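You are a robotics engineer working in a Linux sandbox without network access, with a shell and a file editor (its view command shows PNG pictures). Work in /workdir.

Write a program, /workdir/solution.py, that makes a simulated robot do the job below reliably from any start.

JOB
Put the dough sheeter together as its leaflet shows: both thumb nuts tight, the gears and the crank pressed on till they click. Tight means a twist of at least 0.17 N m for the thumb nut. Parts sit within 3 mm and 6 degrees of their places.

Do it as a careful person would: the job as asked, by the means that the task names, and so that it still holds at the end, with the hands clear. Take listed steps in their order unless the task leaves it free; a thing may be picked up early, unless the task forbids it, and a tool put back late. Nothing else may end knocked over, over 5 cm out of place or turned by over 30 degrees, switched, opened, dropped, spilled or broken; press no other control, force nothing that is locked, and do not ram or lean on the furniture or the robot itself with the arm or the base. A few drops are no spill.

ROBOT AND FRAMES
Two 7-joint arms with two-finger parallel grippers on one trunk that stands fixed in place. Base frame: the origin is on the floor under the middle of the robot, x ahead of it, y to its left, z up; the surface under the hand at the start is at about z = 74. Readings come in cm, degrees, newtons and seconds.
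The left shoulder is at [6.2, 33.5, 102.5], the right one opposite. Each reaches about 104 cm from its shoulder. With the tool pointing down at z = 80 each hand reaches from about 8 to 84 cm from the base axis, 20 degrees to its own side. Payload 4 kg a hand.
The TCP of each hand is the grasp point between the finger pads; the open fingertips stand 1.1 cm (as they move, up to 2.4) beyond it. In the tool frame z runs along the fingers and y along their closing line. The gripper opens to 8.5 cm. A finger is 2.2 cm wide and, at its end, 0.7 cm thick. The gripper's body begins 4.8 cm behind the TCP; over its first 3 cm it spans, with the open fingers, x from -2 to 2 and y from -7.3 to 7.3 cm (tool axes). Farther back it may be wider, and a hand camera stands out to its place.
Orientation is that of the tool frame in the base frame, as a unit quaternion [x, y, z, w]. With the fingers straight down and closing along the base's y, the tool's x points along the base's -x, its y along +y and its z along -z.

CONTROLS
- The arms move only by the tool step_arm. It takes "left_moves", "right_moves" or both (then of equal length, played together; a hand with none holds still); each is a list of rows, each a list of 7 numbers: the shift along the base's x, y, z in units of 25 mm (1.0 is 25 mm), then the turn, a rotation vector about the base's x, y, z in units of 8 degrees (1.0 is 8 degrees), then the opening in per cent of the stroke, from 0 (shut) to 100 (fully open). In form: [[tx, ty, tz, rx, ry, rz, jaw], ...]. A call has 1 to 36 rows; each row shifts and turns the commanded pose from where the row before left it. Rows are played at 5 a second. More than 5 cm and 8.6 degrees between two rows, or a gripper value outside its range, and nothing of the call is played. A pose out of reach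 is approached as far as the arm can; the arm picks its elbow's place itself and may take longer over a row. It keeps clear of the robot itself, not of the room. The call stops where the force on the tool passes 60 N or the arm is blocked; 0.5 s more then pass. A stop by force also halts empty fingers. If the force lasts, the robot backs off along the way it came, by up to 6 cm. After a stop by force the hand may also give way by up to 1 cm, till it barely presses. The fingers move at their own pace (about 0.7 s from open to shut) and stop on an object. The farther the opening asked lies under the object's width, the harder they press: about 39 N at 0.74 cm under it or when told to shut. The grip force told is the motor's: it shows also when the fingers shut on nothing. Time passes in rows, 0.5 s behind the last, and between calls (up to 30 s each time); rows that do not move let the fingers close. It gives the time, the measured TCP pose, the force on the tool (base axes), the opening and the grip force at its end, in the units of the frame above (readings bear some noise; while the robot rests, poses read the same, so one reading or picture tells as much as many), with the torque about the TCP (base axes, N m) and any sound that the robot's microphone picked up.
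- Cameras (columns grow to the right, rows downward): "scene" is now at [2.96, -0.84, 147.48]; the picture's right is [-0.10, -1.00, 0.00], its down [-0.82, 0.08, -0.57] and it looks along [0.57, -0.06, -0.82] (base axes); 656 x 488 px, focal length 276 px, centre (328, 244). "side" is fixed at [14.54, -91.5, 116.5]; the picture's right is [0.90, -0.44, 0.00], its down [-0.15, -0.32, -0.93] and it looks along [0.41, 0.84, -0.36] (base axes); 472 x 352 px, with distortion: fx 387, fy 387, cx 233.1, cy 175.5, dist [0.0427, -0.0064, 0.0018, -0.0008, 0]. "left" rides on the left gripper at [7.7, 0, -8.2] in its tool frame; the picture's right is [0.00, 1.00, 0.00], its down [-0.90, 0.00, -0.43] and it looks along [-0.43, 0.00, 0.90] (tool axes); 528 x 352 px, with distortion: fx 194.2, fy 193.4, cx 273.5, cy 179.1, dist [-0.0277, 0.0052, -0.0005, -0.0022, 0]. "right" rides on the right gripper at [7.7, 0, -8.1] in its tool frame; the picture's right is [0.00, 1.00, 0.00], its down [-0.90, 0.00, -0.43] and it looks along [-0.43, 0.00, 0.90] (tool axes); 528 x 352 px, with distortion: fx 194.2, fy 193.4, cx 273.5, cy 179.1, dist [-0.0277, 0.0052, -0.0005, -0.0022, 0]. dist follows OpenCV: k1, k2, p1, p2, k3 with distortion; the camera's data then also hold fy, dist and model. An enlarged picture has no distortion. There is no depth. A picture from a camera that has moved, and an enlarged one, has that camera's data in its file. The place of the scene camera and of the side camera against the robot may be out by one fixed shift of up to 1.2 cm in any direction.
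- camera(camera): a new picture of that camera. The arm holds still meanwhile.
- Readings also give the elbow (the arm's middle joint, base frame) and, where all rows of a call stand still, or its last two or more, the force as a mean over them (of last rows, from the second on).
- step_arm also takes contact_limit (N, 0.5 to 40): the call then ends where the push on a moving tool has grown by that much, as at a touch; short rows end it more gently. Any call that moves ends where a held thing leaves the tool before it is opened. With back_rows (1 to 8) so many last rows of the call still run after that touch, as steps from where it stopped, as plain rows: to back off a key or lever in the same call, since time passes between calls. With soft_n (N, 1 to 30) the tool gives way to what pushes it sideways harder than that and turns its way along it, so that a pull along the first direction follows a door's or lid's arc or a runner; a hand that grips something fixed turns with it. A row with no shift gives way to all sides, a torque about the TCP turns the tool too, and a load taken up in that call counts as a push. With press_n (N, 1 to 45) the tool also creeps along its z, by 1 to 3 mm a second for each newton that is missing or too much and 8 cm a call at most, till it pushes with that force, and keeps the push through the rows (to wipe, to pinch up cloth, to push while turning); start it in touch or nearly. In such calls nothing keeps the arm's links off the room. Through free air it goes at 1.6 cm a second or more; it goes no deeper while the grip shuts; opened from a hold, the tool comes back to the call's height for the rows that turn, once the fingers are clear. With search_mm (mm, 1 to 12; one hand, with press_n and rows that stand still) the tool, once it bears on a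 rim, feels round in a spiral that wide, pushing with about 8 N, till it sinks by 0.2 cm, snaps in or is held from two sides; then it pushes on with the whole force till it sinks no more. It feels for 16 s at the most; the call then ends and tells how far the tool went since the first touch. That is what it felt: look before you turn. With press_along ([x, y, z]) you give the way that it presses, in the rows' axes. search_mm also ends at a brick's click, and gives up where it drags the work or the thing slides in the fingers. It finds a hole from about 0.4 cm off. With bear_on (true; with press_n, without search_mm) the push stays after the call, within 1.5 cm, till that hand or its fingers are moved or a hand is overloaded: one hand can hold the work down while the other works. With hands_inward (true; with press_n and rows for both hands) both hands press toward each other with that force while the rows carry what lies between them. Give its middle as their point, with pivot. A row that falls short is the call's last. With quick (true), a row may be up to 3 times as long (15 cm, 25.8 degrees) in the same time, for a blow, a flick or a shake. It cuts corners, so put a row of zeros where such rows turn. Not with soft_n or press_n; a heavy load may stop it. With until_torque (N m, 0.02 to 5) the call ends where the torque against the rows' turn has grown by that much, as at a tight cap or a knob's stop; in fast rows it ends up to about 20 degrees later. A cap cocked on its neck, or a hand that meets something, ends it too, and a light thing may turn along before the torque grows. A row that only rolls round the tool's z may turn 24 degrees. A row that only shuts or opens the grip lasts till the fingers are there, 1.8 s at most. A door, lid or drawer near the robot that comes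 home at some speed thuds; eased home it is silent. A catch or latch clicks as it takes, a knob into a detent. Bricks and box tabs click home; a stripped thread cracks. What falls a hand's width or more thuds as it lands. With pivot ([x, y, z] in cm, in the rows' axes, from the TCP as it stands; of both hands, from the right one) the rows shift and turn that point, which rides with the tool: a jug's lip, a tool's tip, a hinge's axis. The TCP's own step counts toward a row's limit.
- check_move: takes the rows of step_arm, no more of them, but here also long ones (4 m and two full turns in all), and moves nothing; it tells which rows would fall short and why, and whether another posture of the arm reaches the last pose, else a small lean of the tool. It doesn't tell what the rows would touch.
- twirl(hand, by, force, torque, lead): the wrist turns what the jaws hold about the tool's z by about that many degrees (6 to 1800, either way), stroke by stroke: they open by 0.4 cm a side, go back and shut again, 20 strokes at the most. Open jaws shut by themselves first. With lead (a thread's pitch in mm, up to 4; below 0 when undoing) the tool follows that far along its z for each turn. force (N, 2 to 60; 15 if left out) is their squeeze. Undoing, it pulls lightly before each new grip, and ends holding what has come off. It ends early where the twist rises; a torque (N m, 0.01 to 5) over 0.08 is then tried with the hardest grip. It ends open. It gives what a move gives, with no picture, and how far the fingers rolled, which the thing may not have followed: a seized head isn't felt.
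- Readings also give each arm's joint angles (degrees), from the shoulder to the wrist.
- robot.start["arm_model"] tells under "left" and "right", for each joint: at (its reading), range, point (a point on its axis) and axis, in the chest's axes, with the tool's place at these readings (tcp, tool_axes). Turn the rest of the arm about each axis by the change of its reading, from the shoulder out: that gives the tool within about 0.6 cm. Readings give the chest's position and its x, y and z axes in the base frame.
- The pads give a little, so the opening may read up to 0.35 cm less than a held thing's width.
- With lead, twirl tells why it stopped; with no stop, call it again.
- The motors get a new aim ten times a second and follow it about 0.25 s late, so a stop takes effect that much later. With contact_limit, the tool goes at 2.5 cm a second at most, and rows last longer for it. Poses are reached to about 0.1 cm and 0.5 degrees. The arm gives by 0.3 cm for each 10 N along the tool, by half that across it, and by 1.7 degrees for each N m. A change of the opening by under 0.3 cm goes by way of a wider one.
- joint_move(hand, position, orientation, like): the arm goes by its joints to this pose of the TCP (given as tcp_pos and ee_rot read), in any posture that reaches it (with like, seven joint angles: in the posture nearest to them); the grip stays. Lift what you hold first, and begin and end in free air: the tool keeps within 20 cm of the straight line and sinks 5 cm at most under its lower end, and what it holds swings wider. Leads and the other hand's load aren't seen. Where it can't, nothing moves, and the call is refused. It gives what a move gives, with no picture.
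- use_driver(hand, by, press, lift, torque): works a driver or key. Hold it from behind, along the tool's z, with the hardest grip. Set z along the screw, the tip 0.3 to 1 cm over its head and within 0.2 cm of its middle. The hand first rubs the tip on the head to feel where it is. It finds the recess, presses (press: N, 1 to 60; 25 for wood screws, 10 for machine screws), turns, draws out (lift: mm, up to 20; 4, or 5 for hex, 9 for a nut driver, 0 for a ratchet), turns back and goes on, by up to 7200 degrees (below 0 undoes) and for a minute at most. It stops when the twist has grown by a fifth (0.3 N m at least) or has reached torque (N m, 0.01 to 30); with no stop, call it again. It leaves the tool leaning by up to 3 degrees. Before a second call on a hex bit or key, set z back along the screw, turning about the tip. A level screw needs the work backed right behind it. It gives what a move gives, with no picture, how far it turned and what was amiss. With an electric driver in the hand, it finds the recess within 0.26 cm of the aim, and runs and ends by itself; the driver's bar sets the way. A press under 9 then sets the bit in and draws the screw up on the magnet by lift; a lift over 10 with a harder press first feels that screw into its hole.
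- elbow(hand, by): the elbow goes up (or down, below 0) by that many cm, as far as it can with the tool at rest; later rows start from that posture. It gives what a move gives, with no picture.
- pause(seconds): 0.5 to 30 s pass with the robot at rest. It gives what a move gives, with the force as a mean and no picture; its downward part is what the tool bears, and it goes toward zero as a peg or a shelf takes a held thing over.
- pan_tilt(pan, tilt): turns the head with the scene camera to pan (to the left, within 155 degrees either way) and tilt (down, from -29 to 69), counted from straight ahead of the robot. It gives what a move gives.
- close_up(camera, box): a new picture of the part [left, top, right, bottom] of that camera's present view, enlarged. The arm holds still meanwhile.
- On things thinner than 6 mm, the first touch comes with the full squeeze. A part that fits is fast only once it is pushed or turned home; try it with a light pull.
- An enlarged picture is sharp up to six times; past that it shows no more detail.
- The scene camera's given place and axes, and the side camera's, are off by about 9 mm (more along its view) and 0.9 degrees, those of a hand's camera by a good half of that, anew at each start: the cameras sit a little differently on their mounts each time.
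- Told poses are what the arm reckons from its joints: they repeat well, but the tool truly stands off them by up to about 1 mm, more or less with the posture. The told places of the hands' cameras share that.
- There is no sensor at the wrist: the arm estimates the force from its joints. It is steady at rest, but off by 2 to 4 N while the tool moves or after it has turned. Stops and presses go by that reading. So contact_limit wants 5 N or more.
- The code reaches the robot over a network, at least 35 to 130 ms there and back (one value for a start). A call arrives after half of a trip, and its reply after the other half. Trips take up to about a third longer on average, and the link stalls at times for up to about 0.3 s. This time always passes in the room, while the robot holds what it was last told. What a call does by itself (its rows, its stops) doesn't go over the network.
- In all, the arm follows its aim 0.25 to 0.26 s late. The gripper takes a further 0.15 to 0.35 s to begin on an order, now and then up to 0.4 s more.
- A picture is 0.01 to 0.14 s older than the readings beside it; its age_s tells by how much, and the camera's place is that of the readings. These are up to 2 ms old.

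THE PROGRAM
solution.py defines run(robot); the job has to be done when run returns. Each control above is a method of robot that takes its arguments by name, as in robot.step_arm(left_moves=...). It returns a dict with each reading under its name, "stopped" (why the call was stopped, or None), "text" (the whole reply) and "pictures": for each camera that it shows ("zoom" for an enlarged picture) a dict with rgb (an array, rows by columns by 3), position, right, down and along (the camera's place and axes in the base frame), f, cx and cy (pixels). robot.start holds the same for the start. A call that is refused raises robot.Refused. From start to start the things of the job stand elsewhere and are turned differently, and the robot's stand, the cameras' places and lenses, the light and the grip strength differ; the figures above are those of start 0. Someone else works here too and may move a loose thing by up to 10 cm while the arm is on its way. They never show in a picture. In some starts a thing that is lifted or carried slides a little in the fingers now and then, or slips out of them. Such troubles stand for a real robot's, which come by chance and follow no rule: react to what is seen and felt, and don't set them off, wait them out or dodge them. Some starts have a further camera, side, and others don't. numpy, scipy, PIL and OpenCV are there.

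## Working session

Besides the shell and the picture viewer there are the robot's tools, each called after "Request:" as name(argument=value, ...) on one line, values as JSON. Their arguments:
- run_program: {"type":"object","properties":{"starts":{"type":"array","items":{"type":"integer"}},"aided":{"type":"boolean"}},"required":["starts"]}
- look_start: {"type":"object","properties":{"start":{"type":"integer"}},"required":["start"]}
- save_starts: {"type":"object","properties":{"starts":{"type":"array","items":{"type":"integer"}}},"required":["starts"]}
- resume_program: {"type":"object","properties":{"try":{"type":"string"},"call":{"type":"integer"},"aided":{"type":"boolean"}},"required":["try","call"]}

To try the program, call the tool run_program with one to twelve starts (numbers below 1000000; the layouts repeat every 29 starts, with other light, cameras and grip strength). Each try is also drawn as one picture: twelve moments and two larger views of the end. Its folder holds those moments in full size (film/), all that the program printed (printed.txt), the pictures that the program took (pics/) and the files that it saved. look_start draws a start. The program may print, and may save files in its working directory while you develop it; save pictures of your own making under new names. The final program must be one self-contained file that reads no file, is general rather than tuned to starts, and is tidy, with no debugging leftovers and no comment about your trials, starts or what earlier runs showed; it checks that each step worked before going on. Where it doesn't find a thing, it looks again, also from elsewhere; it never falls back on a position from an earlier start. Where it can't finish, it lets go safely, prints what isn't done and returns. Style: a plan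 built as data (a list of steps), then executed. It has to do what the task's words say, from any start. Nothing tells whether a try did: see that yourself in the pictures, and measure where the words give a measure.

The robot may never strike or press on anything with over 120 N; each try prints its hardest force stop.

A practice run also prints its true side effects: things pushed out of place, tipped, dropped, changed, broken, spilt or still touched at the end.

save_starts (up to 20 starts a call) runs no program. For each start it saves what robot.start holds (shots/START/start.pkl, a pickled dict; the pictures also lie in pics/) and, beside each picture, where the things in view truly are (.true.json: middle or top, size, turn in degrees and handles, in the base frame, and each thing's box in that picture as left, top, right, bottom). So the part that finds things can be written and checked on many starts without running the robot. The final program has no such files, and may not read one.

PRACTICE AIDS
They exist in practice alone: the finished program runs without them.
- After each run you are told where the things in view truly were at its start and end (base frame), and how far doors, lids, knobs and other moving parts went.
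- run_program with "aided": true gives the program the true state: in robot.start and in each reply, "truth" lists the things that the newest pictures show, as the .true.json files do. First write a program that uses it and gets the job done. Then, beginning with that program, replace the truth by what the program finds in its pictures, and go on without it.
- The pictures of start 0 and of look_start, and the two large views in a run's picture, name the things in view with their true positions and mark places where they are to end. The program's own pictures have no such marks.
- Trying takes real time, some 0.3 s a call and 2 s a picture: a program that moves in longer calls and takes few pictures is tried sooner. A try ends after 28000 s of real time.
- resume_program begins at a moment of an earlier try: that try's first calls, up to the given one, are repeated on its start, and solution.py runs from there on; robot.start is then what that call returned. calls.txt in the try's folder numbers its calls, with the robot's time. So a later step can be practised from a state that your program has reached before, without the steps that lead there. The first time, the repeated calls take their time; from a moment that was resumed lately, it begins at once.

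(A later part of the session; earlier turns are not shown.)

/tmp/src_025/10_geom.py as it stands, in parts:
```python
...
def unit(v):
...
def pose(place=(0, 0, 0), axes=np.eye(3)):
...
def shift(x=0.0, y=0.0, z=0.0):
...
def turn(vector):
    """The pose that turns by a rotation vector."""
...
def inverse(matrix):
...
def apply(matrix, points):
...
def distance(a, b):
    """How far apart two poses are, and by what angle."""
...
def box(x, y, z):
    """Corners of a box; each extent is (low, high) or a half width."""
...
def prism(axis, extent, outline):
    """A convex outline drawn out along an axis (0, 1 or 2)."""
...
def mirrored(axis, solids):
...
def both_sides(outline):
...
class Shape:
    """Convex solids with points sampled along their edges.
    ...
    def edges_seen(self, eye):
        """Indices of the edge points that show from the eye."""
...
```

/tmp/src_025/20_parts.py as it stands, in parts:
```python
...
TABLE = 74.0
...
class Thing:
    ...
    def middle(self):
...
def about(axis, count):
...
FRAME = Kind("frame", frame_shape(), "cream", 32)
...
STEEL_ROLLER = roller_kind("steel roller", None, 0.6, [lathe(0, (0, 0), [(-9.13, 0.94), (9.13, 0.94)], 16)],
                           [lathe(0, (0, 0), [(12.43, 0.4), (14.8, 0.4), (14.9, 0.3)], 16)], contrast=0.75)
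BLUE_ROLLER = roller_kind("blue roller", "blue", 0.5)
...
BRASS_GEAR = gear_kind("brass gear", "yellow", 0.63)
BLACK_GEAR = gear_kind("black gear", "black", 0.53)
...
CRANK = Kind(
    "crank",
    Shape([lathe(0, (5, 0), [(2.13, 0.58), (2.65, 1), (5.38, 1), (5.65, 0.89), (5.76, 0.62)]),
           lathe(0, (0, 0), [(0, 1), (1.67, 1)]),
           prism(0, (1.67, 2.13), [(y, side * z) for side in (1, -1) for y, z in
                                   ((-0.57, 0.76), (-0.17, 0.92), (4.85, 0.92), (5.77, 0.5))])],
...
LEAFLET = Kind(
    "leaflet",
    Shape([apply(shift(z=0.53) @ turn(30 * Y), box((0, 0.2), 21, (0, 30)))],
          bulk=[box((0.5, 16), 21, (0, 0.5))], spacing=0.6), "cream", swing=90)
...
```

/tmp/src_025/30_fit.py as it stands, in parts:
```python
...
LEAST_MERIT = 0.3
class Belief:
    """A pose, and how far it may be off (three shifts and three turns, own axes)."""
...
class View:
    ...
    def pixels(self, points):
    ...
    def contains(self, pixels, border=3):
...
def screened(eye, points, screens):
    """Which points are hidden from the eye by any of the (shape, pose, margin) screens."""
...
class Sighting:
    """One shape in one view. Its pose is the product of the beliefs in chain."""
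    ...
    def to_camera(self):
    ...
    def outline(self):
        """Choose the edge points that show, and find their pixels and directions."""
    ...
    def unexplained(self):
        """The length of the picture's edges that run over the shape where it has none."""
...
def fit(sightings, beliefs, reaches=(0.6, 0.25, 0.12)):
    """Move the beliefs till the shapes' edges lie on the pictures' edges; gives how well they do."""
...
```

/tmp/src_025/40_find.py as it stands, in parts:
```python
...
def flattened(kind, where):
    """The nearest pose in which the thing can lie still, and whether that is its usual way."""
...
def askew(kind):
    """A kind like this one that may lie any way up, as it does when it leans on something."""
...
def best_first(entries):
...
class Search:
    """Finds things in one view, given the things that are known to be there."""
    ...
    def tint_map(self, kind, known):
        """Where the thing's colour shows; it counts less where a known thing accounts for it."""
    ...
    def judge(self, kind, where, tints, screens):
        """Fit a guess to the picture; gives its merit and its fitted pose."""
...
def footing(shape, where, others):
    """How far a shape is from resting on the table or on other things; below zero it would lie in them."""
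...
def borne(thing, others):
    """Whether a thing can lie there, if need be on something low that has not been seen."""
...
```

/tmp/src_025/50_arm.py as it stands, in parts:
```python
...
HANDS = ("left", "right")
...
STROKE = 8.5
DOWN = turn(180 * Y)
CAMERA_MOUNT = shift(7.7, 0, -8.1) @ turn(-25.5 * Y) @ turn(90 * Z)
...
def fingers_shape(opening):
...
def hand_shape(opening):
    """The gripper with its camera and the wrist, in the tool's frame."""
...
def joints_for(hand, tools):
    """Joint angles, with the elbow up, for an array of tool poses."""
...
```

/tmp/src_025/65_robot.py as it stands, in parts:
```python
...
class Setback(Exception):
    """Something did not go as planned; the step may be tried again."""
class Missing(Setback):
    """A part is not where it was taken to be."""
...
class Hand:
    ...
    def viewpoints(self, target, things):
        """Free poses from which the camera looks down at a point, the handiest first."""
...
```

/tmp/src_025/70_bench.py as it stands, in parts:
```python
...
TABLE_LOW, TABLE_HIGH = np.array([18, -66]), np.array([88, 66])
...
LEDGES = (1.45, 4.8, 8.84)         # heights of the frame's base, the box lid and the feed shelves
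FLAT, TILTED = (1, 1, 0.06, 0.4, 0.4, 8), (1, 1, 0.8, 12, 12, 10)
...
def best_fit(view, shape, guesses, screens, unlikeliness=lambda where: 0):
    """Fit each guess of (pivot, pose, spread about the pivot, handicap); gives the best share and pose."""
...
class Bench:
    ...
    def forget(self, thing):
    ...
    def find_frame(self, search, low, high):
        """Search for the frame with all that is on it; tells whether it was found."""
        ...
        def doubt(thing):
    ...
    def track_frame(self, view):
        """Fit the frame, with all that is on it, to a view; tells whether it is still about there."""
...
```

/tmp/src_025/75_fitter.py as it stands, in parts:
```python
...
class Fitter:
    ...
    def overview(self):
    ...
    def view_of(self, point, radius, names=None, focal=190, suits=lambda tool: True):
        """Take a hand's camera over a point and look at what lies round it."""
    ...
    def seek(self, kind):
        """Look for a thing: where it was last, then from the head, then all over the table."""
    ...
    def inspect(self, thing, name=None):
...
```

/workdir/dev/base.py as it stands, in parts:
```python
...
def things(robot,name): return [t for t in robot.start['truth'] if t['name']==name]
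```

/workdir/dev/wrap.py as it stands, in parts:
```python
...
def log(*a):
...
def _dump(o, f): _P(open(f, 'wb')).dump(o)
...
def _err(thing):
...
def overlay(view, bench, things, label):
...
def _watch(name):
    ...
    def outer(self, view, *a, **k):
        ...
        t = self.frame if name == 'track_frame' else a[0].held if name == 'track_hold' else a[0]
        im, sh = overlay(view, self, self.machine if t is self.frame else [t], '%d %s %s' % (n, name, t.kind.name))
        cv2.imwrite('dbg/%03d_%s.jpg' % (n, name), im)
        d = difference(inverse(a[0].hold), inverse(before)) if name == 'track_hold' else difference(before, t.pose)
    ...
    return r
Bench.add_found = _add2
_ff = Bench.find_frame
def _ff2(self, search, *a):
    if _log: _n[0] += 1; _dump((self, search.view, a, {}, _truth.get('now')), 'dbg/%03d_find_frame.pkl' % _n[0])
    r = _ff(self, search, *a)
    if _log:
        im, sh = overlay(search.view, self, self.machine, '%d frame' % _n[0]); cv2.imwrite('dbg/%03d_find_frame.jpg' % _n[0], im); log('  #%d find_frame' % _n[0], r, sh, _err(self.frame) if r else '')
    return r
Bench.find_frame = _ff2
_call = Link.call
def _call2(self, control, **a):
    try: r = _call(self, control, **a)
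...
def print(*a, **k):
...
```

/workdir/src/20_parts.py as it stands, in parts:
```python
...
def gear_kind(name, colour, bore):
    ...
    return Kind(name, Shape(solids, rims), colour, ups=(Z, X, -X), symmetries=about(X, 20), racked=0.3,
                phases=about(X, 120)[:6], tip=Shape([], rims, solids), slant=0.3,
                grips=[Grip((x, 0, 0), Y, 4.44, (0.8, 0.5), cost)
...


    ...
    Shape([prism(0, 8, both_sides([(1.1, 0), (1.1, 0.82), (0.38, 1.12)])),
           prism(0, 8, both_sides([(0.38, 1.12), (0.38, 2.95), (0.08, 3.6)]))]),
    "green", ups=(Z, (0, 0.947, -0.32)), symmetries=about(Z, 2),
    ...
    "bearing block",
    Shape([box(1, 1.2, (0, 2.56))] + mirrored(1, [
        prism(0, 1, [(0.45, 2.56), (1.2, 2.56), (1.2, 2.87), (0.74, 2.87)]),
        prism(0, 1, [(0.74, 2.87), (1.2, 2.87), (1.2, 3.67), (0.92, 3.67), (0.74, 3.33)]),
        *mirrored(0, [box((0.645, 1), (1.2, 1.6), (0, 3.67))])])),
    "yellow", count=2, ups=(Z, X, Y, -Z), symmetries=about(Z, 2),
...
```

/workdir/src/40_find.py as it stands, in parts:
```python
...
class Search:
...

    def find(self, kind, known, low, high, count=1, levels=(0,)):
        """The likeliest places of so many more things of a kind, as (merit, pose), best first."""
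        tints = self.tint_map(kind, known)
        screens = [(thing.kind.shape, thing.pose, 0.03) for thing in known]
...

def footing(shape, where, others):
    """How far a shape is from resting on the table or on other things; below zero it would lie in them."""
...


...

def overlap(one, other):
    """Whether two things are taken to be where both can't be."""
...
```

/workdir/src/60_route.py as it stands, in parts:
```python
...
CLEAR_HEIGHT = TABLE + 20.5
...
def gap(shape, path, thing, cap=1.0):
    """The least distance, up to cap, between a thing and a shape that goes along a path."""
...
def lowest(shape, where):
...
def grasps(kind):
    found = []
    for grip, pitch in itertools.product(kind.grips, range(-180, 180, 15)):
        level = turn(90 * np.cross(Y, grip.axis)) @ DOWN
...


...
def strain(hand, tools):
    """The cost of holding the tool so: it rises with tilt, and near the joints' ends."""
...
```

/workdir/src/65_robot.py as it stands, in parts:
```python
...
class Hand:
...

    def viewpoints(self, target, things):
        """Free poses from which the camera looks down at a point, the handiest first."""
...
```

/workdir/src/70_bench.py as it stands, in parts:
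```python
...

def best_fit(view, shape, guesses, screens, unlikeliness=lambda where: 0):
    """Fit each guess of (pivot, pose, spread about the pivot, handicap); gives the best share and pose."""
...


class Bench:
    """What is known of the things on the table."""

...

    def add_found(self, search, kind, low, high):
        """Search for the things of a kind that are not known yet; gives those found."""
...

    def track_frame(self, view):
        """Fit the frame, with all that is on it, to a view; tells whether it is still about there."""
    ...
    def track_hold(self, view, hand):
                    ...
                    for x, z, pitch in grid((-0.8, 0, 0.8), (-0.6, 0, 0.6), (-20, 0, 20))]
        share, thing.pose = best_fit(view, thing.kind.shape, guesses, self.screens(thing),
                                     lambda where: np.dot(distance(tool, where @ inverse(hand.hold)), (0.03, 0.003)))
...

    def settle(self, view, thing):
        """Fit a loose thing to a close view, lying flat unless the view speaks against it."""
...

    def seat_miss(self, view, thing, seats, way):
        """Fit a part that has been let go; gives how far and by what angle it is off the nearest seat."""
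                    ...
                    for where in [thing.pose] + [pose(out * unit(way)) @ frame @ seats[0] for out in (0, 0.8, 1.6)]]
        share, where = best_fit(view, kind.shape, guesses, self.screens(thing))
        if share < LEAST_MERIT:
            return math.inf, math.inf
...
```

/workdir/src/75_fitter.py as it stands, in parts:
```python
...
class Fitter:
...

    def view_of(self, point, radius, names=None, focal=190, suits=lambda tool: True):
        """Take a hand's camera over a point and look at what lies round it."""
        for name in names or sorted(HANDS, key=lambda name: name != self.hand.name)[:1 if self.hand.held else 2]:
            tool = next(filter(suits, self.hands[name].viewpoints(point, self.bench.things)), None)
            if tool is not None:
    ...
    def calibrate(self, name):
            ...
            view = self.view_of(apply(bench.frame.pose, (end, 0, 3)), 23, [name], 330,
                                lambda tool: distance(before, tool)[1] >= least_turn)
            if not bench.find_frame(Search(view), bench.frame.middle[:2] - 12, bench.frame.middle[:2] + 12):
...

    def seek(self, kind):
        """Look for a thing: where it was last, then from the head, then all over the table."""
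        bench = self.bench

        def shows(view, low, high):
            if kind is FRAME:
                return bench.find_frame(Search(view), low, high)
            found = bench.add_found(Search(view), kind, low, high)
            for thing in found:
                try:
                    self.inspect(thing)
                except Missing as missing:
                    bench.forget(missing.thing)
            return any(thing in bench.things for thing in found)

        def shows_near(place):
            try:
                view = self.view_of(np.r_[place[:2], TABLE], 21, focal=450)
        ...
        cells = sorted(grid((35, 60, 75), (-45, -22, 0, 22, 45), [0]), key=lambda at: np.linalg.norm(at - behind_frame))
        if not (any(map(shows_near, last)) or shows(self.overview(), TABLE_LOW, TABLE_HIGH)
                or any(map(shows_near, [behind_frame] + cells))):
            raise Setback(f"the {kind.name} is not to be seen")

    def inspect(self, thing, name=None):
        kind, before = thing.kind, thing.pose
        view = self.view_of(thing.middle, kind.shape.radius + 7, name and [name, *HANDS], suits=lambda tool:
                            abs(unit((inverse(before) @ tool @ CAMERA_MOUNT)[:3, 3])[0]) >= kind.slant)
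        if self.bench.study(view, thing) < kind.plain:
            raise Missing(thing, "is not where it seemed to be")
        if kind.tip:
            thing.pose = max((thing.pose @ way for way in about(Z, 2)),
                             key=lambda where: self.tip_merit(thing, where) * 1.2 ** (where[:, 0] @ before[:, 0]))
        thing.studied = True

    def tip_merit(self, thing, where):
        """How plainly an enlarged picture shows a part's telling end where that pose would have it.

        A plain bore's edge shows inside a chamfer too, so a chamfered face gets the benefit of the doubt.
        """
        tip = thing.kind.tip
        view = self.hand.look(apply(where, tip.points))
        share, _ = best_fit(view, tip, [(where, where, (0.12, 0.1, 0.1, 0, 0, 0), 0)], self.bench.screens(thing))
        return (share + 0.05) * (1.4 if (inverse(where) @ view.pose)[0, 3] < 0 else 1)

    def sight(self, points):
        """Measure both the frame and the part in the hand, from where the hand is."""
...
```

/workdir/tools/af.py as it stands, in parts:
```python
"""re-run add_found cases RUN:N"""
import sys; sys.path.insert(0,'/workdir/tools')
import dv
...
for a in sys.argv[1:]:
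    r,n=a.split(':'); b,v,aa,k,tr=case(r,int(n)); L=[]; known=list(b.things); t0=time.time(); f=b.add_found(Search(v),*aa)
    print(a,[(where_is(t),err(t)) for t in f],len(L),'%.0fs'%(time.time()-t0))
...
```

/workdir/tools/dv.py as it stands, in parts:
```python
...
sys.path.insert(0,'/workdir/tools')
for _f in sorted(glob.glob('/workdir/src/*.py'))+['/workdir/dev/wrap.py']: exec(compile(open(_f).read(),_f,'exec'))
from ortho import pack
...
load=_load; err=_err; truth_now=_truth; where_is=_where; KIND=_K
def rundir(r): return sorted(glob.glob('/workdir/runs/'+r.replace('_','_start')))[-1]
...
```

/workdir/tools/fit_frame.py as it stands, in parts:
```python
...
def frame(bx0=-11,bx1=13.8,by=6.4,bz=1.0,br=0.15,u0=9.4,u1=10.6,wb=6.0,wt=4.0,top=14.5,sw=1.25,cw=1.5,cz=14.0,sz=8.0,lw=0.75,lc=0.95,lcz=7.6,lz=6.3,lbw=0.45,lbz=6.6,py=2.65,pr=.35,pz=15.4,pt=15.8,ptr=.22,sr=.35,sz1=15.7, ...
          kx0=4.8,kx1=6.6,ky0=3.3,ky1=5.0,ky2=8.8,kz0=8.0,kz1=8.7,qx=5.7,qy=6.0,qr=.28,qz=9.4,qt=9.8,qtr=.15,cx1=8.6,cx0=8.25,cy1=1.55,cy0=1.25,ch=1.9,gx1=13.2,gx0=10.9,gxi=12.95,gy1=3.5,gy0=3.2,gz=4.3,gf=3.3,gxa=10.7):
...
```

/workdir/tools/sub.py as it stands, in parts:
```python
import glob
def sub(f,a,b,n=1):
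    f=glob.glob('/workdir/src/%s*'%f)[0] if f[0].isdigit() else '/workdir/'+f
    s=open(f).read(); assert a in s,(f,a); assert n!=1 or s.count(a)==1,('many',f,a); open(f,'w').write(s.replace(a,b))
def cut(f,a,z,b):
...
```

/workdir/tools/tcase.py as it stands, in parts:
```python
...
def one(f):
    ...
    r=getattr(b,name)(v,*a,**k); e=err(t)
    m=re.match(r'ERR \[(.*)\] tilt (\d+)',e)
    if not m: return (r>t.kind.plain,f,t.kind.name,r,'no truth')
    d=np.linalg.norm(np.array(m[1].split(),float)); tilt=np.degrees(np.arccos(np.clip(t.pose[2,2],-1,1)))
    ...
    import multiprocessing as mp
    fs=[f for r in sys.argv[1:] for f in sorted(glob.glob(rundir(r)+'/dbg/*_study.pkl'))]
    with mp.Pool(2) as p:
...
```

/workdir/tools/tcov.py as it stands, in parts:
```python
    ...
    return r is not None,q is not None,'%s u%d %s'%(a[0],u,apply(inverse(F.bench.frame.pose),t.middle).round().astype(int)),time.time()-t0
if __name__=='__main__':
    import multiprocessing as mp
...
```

View /workdir/view/a.png

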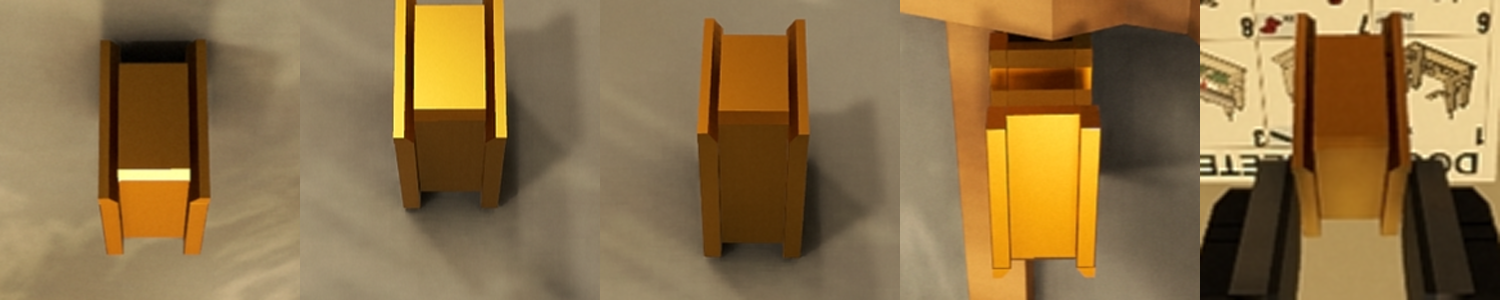

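```bash
cd /workdir && cat > /tmp/e12.py <<'E'
import sys; sys.path.insert(0,'/workdir/tools')
from sub import *
sub('20','Shape([box(1, 1.2, (0, 2.56))] + mirrored(1, [','Shape([prism(0, 1, both_sides([(1.02, 0), (1.2, 0.35), (1.2, 2.56)]))] + mirrored(1, [')
sub('20','*mirrored(0, [box((0.645, 1), (1.2, 1.6), (0, 3.67))])','*mirrored(0, [prism(1, (1, 1.6), [(0.82, 0), (1, 0), (1, 3.67), (0.645, 3.67), (0.645, 0.35)])])')
sub('20','(0.38, 2.95), (0.08, 3.6)]))]),','(0.38, 2.95), (0.08, 3.6)]))], contrast=0.85),')
# the search: candidates and choice apart
cut('40','    def find(self, kind, known','        tints = self.tint_map(kind, known)','''    def candidates(self, kind, known, low, high, count=1, levels=(0,)):
        """Poses that so many more things of a kind may have in a region, as (merit, pose), best first."""
''')
cut('40','''        found = []
        for merit, where in best_first(judged):''','def footing','''        return ((merit, where) for merit, where in best_first(judged) if possible(Thing(kind, where), known))

    def find(self, kind, known, low, high, count=1, levels=(0,)):
        """The likeliest places of so many more things of a kind, as (merit, pose), best first."""
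        found = []
        for merit, where in self.candidates(kind, known, low, high, count, levels):
            if not any(overlap(Thing(kind, where), Thing(kind, other)) for _, other in found):
                found.append((merit, where))
            if len(found) == count:
                break
        return found


''')
sub('40','''def overlap(one''','''def possible(thing, others):
    return borne(thing, others) and not any(overlap(thing, other) for other in others)


def distinct(kind, poses):
    """The poses without those that are much like an earlier one."""
    kept = []
    for where in poses:
        if all(abs(where @ np.array(kind.symmetries) - other).max((1, 2)).min() > 0.3 for other in kept):
            kept.append(where)
            yield where


def overlap(one''')
cut('70','def best_fit(','class Bench','''def best_fit(views, shape, guesses, screens, unlikeliness=lambda where: 0):
    """Fit each guess of (pivot, pose, spread about the pivot, handicap); gives the best one's share and pose."""
    fits = []
    for pivot, where, spread, handicap in guesses:
        belief = Belief(pivot, spread)
        slips = [Belief(np.eye(4), (0.03, 0.03, 0.03, 0, 0, 0) if len(views) > 1 else (0,) * 6) for _ in views]
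        sightings = [Sighting(view, shape, [slip, belief, Belief(inverse(pivot) @ where)], screens)
                     for view, slip in zip(views, slips)]
        share = fit(sightings, [belief, *slips], [reach for reach in (0.6, 0.25, 0.12) if reach <= 2.5 * spread[0]])
        length, where = sum(s.lengths.sum() for s in sightings), belief.pose @ inverse(pivot) @ where
        evidence = (share - 0.2) * length - 0.25 * sum(s.unexplained() for s in sightings)
        fits.append((length, evidence, handicap + unlikeliness(where), share, where))
    usual = 1 + np.median([entry[0] for entry in fits])
    return max(fits, key=lambda entry: entry[1] / usual - entry[2])[3:]


''')
sub('70','best_fit(view, thing.kind.shape','best_fit([view], thing.kind.shape')
sub('70','''        share, where = best_fit(view, kind.shape, guesses, self.screens(thing))
        if share < LEAST_MERIT:''','''        share, where = best_fit([view], kind.shape, guesses, self.screens(thing))
        if share < 0.7 * LEAST_MERIT:''')
sub('75','best_fit(view, tip,','best_fit([view], tip,')
cut('70','    def settle(self','    def seat_miss','''    def fit_loose(self, views, thing, guesses):
        """Fit a loose thing, which has to rest on something; gives how well it fits."""
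        def unlikeliness(where):
            return 0.12 * max(0.25, abs(footing(kind.shape, where, others)))

        kind, others = thing.kind, self.others(thing)
        share, where = best_fit(views, kind.shape, guesses, self.screens(thing), unlikeliness)
        share *= borne(Thing(kind, where), others)
        if share > LEAST_MERIT:
            thing.pose = where
        return share

    def settle(self, view, thing):
        """Fit a thing that has been studied to a last view before it is taken."""
        return self.fit_loose([view], thing, [(pose(thing.middle), thing.pose, (1, 1, 0.06, 1, 1, 8), 0),
                                              (pose(thing.middle), thing.pose, TILTED, 0.1)])

    def track_neighbours(self, search, thing):
        view = search.view
        if view.contains(view.pixels(self.frame.middle)):
            self.track_frame(view)
        for other in self.others(thing, *self.machine):
            if view.contains(view.pixels(other.middle)) and other.kind is not LEAFLET:
                merit, where = search.judge(other.kind, other.pose, search.tint_map(other.kind, []),
                                            self.screens(other))
                other.pose = where if merit > LEAST_MERIT + 0.1 else other.pose

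    def study(self, views, thing):
        """Find a loose thing anew in close views from different sides; gives how well it fits them."""
        kind, others, searches = thing.kind, self.others(thing), [Search(view) for view in views]
        self.track_neighbours(searches[0], thing)
        low, high, poses = thing.middle[:2] - 4.5, thing.middle[:2] + 4.5, [thing.pose]
        ways = [(kind, self.levels(low, high))]
        if any(other.kind is kind for other in self.missed):
            ways.append((askew(kind), self.levels(low, high)[1::2]))
        for way, levels in ways:
            for search in searches:
                found = (where for _, where in search.candidates(way, others, low, high, 1, levels))
                poses += itertools.islice(distinct(kind, found), 4)
            guesses = [guess for where in distinct(kind, poses) for guess in lying(kind, where, views[0].pose[:3, 3])]
            self.fit_loose(views, thing, guesses)
            share = self.own_share(views, thing)
            if share > kind.plain + 0.12:
                break
        return share

    def own_share(self, views, thing):
        """How well a thing fits the worst of the views, with little credit for edges that its neighbours explain."""
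        shares = []
        for view in views:
            own, *near = (Sighting(view, other.kind.shape, [Belief(other.pose)], self.screens(other))
                          for other in [thing, *self.others(thing)] if gap(thing.kind.shape, thing.pose, other, 3.0) < 3)
            own.search(0.12)
            for other in near:
                other.outline()
                own.strengths[KDTree(other.pixels).query(own.pixels)[0] < 0.2 * own.scale] *= 0.5
            shown = len(own.points) / len(own.shape.edges_seen(inverse(own.to_camera())[:3, 3]))
            shares += [own.share() * min(1, shown + 0.4)] if shown > 0.2 else []
        return min(shares, default=0)

''')
sub('70','''class Bench:''','''def lying(kind, where, eye):
    """Guesses for a thing seen about so from the eye: flat on what may bear it, or else tipped."""
    middle, (flat, usual) = apply(where, kind.shape.middle), flattened(kind, where)
    height, handicap = lowest(kind.shape, flat) - TABLE, 0 if usual else 0.03
    yield pose(middle), where, TILTED, handicap + 0.05
    for level in {kind.racked * usual, 0, *LEDGES}:
        if abs(height - level) < 1.2 and distance(flat, where)[1] < 25:
            move = pose((eye - middle) / (eye - middle)[2] * (level - height))
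            yield from ((move @ pose(middle), move @ flat @ phase, FLAT, handicap) for phase in kind.phases)


class Bench:''')
sub('20','phases=about(X, 120)[:6]','phases=about(X, 80)[:4]')
cut('65','    def viewpoints(','','''    def viewpoints(self, target, things, handicap):
        """Free poses from which the camera looks down at a point, the handiest first."""
        away = (CLEAR_HEIGHT + 12 - target[2])
        tools = np.array([
            pose(target) @ turn(bearing * Z) @ turn(slant * Y) @ shift(z=away / math.cos(math.radians(slant)))
            @ turn((yaw - bearing) * Z) @ turn(15 * Y) @ DOWN @ pose(-CAMERA_MOUNT[:3, 3])
            for slant, bearing in [(0, 0), *itertools.product((20, 40), range(0, 360, 45))]
            for yaw in range(0, 360, 30)])
        costs = strain(self.name, tools) + np.linalg.norm(tools[:, :3, 3] - target, axis=1) / 5
        costs += abs(joints_for(self.name, tools) - self.joints).max(1) / 150
        costs[np.isfinite(costs)] += [handicap(tool) for tool in tools[np.isfinite(costs)]]
        return (tools[k] for k in np.argsort(costs) if np.isfinite(costs[k])
                and all(gap(hand_shape(STROKE), tools[k], thing, 2.0) >= 2 for thing in things))
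''')
sub('75','focal=190, suits=lambda tool: True):','focal=190, handicap=lambda tool: 0):')
sub('75','next(filter(suits, self.hands[name].viewpoints(point, self.bench.things)), None)','next(self.hands[name].viewpoints(point, self.bench.things, handicap), None)')
sub('75','lambda tool: distance(before, tool)[1] >= least_turn)','lambda tool: 0 if distance(before, tool)[1] >= least_turn else math.inf)')
cut('75','    def inspect(self','        if kind.tip:\n            thing.pose = max','''    def inspect(self, thing, name=None):
        """See how a thing lies, from two sides from which little of it is hidden."""
        def handicap(tool):
            camera = tool @ CAMERA_MOUNT
            eye, local = camera[:3, 3], apply(inverse(camera), marks)
            hidden = screened(eye, marks, [*screens, (fingers_shape(STROKE), tool, 0.3)])
            hidden |= (abs(local[:, :2]) > local[:, 2:] * (1.1, 0.75)).any(1)
            way = unit(eye - thing.middle)
            useless = any(way @ unit(view.pose[:3, 3] - thing.middle) > 0.87 or abs(way @ before[:3, 0]) < kind.slant
                          for view in views)
            return 8 * hidden.mean() + 10 * useless

        kind, before, views = thing.kind, thing.pose, []
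        marks = apply(before, kind.shape.points[::len(kind.shape.points) // 40])
        screens = [(other.kind.shape, other.pose, -0.1) for other in self.bench.others(thing)
                   if gap(kind.shape, before, other, 12.0) < 12]
        for _ in range(2):
            views.append(self.view_of(thing.middle, kind.shape.radius + 7, name and [name, *HANDS], handicap=handicap))
        share = self.bench.study(views, thing)
        if share < kind.plain:
            raise Missing(thing, "is not where it seemed to be")
''')
sub('75','''        thing.studied = True

    def tip_merit''','''        thing.studied = True
        return share

    def tip_merit''')
cut('75','    def seek(self','        def shows_near','''    def seek(self, kind):
        """Look for a thing: where it was last, then from the head, then all over the table."""
        bench, doubtful = self.bench, []

        def shows(view, low, high):
            if kind is FRAME:
                return bench.find_frame(Search(view), low, high)
            for thing in bench.likeliest(Search(view), kind, low, high, 2):
                bench.things.append(thing)
                with contextlib.suppress(Missing):
                    doubtful.append((self.inspect(thing) - bench.doubt(thing), thing))
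                    if doubtful[-1][0] > kind.plain + 0.08:
                        return True
                bench.forget(thing)
            return False

''')
sub('75','''        if not (any(map(shows_near, last)) or shows(self.overview(), TABLE_LOW, TABLE_HIGH)
                or any(map(shows_near, [behind_frame] + cells))):
            raise Setback(f"the {kind.name} is not to be seen")
''','''        if (any(map(shows_near, last)) or shows(self.overview(), TABLE_LOW, TABLE_HIGH)
                or any(map(shows_near, [behind_frame] + cells))):
            return
        if not doubtful:
            raise Setback(f"the {kind.name} is not to be seen")
        bench.things.append(replace(best_first(doubtful)[0][1]))
''')
cut('70','    def add_found(self','    def track_frame','''    def doubt(self, thing):
        """It counts against a place that things of this kind have more than once gone missing there."""
        near = [other.kind is thing.kind and np.linalg.norm(other.middle - thing.middle) < 3 for other in self.missed]
        return 0.06 * max(sum(near) - 0.5, 0)

    def likeliest(self, search, kind, low, high, count):
        """Up to so many things of a kind that a view seems to show and that are not known yet."""
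        levels = self.levels(low, high) if any(thing.kind is kind for thing in self.missed) else [0]
        found = [(merit, Thing(kind, where)) for merit, where in search.find(kind, self.things, low, high, count, levels)]
        return [thing for merit, thing in best_first((merit - self.doubt(thing), thing) for merit, thing in found)
                if merit > 0.21]

    def add_found(self, search, kind, low, high):
        """Take note of the things of a kind that a first view of the table shows."""
        for merit, where in search.find(kind, self.things, low, high, kind.count):
            if merit > (0.28 if kind.grips else 0.21):
                self.things.append(Thing(kind, where))
            if merit > 0.45:
                self.ground.append(self.things[-1].middle[:2])

''')
# dev wrapper
sub('dev/wrap.py','''        im, sh = overlay(view, self, self.machine if t is self.frame else [t], '%d %s %s' % (n, name, t.kind.name))
''','''        if name == 'study':
            (a0, s0), (a1, s1) = [overlay(v, self, [t], '%d %s %s' % (n, name, t.kind.name)) for v in view]
            im, sh = np.hstack([a0, cv2.resize(a1, (a1.shape[1] * a0.shape[0] // a1.shape[0], a0.shape[0]))]), '%.2f/(%s %s)' % (r, s0, s1)
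        else: im, sh = overlay(view, self, self.machine if t is self.frame else [t], '%d %s %s' % (n, name, t.kind.name))
''')
sub('dev/wrap.py','''Bench.add_found = _add2
''','''Bench.add_found = _add2
_lk = Bench.likeliest
def _lk2(self, search, kind, *a):
    if _log: _n[0] += 1; _dump((self, search.view, (kind,) + a, {}, _truth.get('now')), 'dbg/%03d_likeliest.pkl' % _n[0])
    r = _lk(self, search, kind, *a)
    if _log:
        if r: log('  #%d likeliest %s' % (_n[0], kind.name), *['%s %s' % (t.middle, _err(t)) for t in r])
        cv2.imwrite('dbg/%03d_likeliest.jpg' % _n[0], overlay(search.view, self, r, '%d seek %s' % (_n[0], kind.name))[0])
    return r
Bench.likeliest = _lk2
''')
sub('tools/l','find_frame| study | route ','find_frame| route ')
sub('tools/af.py','b.add_found(Search(v),*aa)','b.likeliest(Search(v),*aa[:3],2)')
E
python3 /tmp/e12.py; cat > tools/tpair.py <<'E'
"""two-view study on old recordings: each study view with the view of the following pick"""
import sys; sys.path.insert(0,'/workdir/tools')
import dv
from dv import *
import re
def one(p):
    f,g=p; b,v,a,k,tr=load(f); t=a[0]; t0=time.time()
    if g:
        _,v2,a2,_,tr2=load(g); v=[v,v2]
        if a2[0].kind is not t.kind or np.linalg.norm(a2[0].middle-t.middle)>6: return
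    dv._truth['now']=tr or []; r=b.study(v,t); e=err(t)
    m=re.match(r'ERR \[(.*)\] tilt (\d+)',e)
    if not m: return r<0.45,f[14:].replace('start','').replace('/dbg','')[:-10],t.kind.name,round(r,2),'no truth'
    d=np.linalg.norm(np.array(m[1].split(),float)); tilt=np.degrees(np.arccos(np.clip(t.pose[2,2],-1,1)))
    bad=d>0.35 or r<t.kind.plain+0.05 or (abs(tilt-int(m[2]))>8 and t.kind not in (STEEL_ROLLER,BLUE_ROLLER,BRASS_GEAR,BLACK_GEAR,CRANK))
    return bad,f[14:].replace('start','').replace('/dbg','')[:-10],t.kind.name,round(r,2),e,'mine %.0f'%tilt,'%.0fs'%(time.time()-t0)
if __name__=='__main__':
    import multiprocessing as mp
    ps=[]
    for r in sys.argv[1:]:
        fs=[f for f in sorted(glob.glob(rundir(r)+'/dbg/*_s*.pkl')) if f.endswith(('study.pkl','settle.pkl'))]
        if r>='026': ps+=[(f,None) for f in fs if 'study' in f]
        else: ps+=[(f,g) for f,e,g in zip(fs,fs[1:],fs[2:]) if 'study' in f and 'settle' in e]
    with mp.Pool(2) as p: R=[r for r in p.map(one,ps,1) if r]
    for r in R:
        if r[0]: print(*r[1:])
    for k in sorted({r[2] for r in R}): print(k,sorted(int(100*r[3]) for r in R if r[2]==k and not r[0])[:6],end='; ')
    print(len(R),'cases')
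E
time python3 tools/tpair.py 025_2 025_4 025_5 025_6 023_28 023_0 024_5 2>&1 | tail -40
```

```text
025_2/085 bearing block 0.2 ERR [-5.61 17.26 -6.72] tilt 0 mine 180 11s
025_2/101 bearing block 0.22 ERR [ 10.96 -17.34  -8.85] tilt 0 mine 88 7s
025_5/074 bearing block 0.4 no truth
025_6/057 bearing block 0.17 ERR [0.18 2.88 0.58] tilt 0 mine 83 13s
025_6/077 bearing block 0.1 ERR [ 13.74 -50.48  -8.7 ] tilt 0 mine 90 10s
025_6/081 bearing block 0.2 ERR [ 13.64 -51.18  -9.06] tilt 0 mine 84 11s
025_6/083 bearing block 0.22 ERR [ 13.85 -51.06  -6.78] tilt 0 mine 87 12s
023_28/145 brass gear 0.29 ERR [0.04 0.02 0.11] tilt 90 mine 1 5s
023_28/158 black gear 0.27 ERR [-0.07 -0.01  0.06] tilt 180 mine 90 7s
023_28/161 black gear 0.26 no truth
bearing block [46, 48, 49, 49, 50, 50]; bearing cap [41, 54, 56, 61, 62, 64]; black gear [40, 49]; blue roller [45, 48, 49, 51]; brass gear []; crank [57]; feed shelf [55, 56, 60, 62, 63, 68]; gear guard [51, 52]; scraper [49, 55, 57, 59, 60, 62]; steel roller [41, 45, 46, 46, 47, 47]; thumb nut [64, 74]; tie bar [68, 69, 70, 74, 74]; 84 cases
real	2m30.687s
user	4m56.109s
sys	0m0.426s
```

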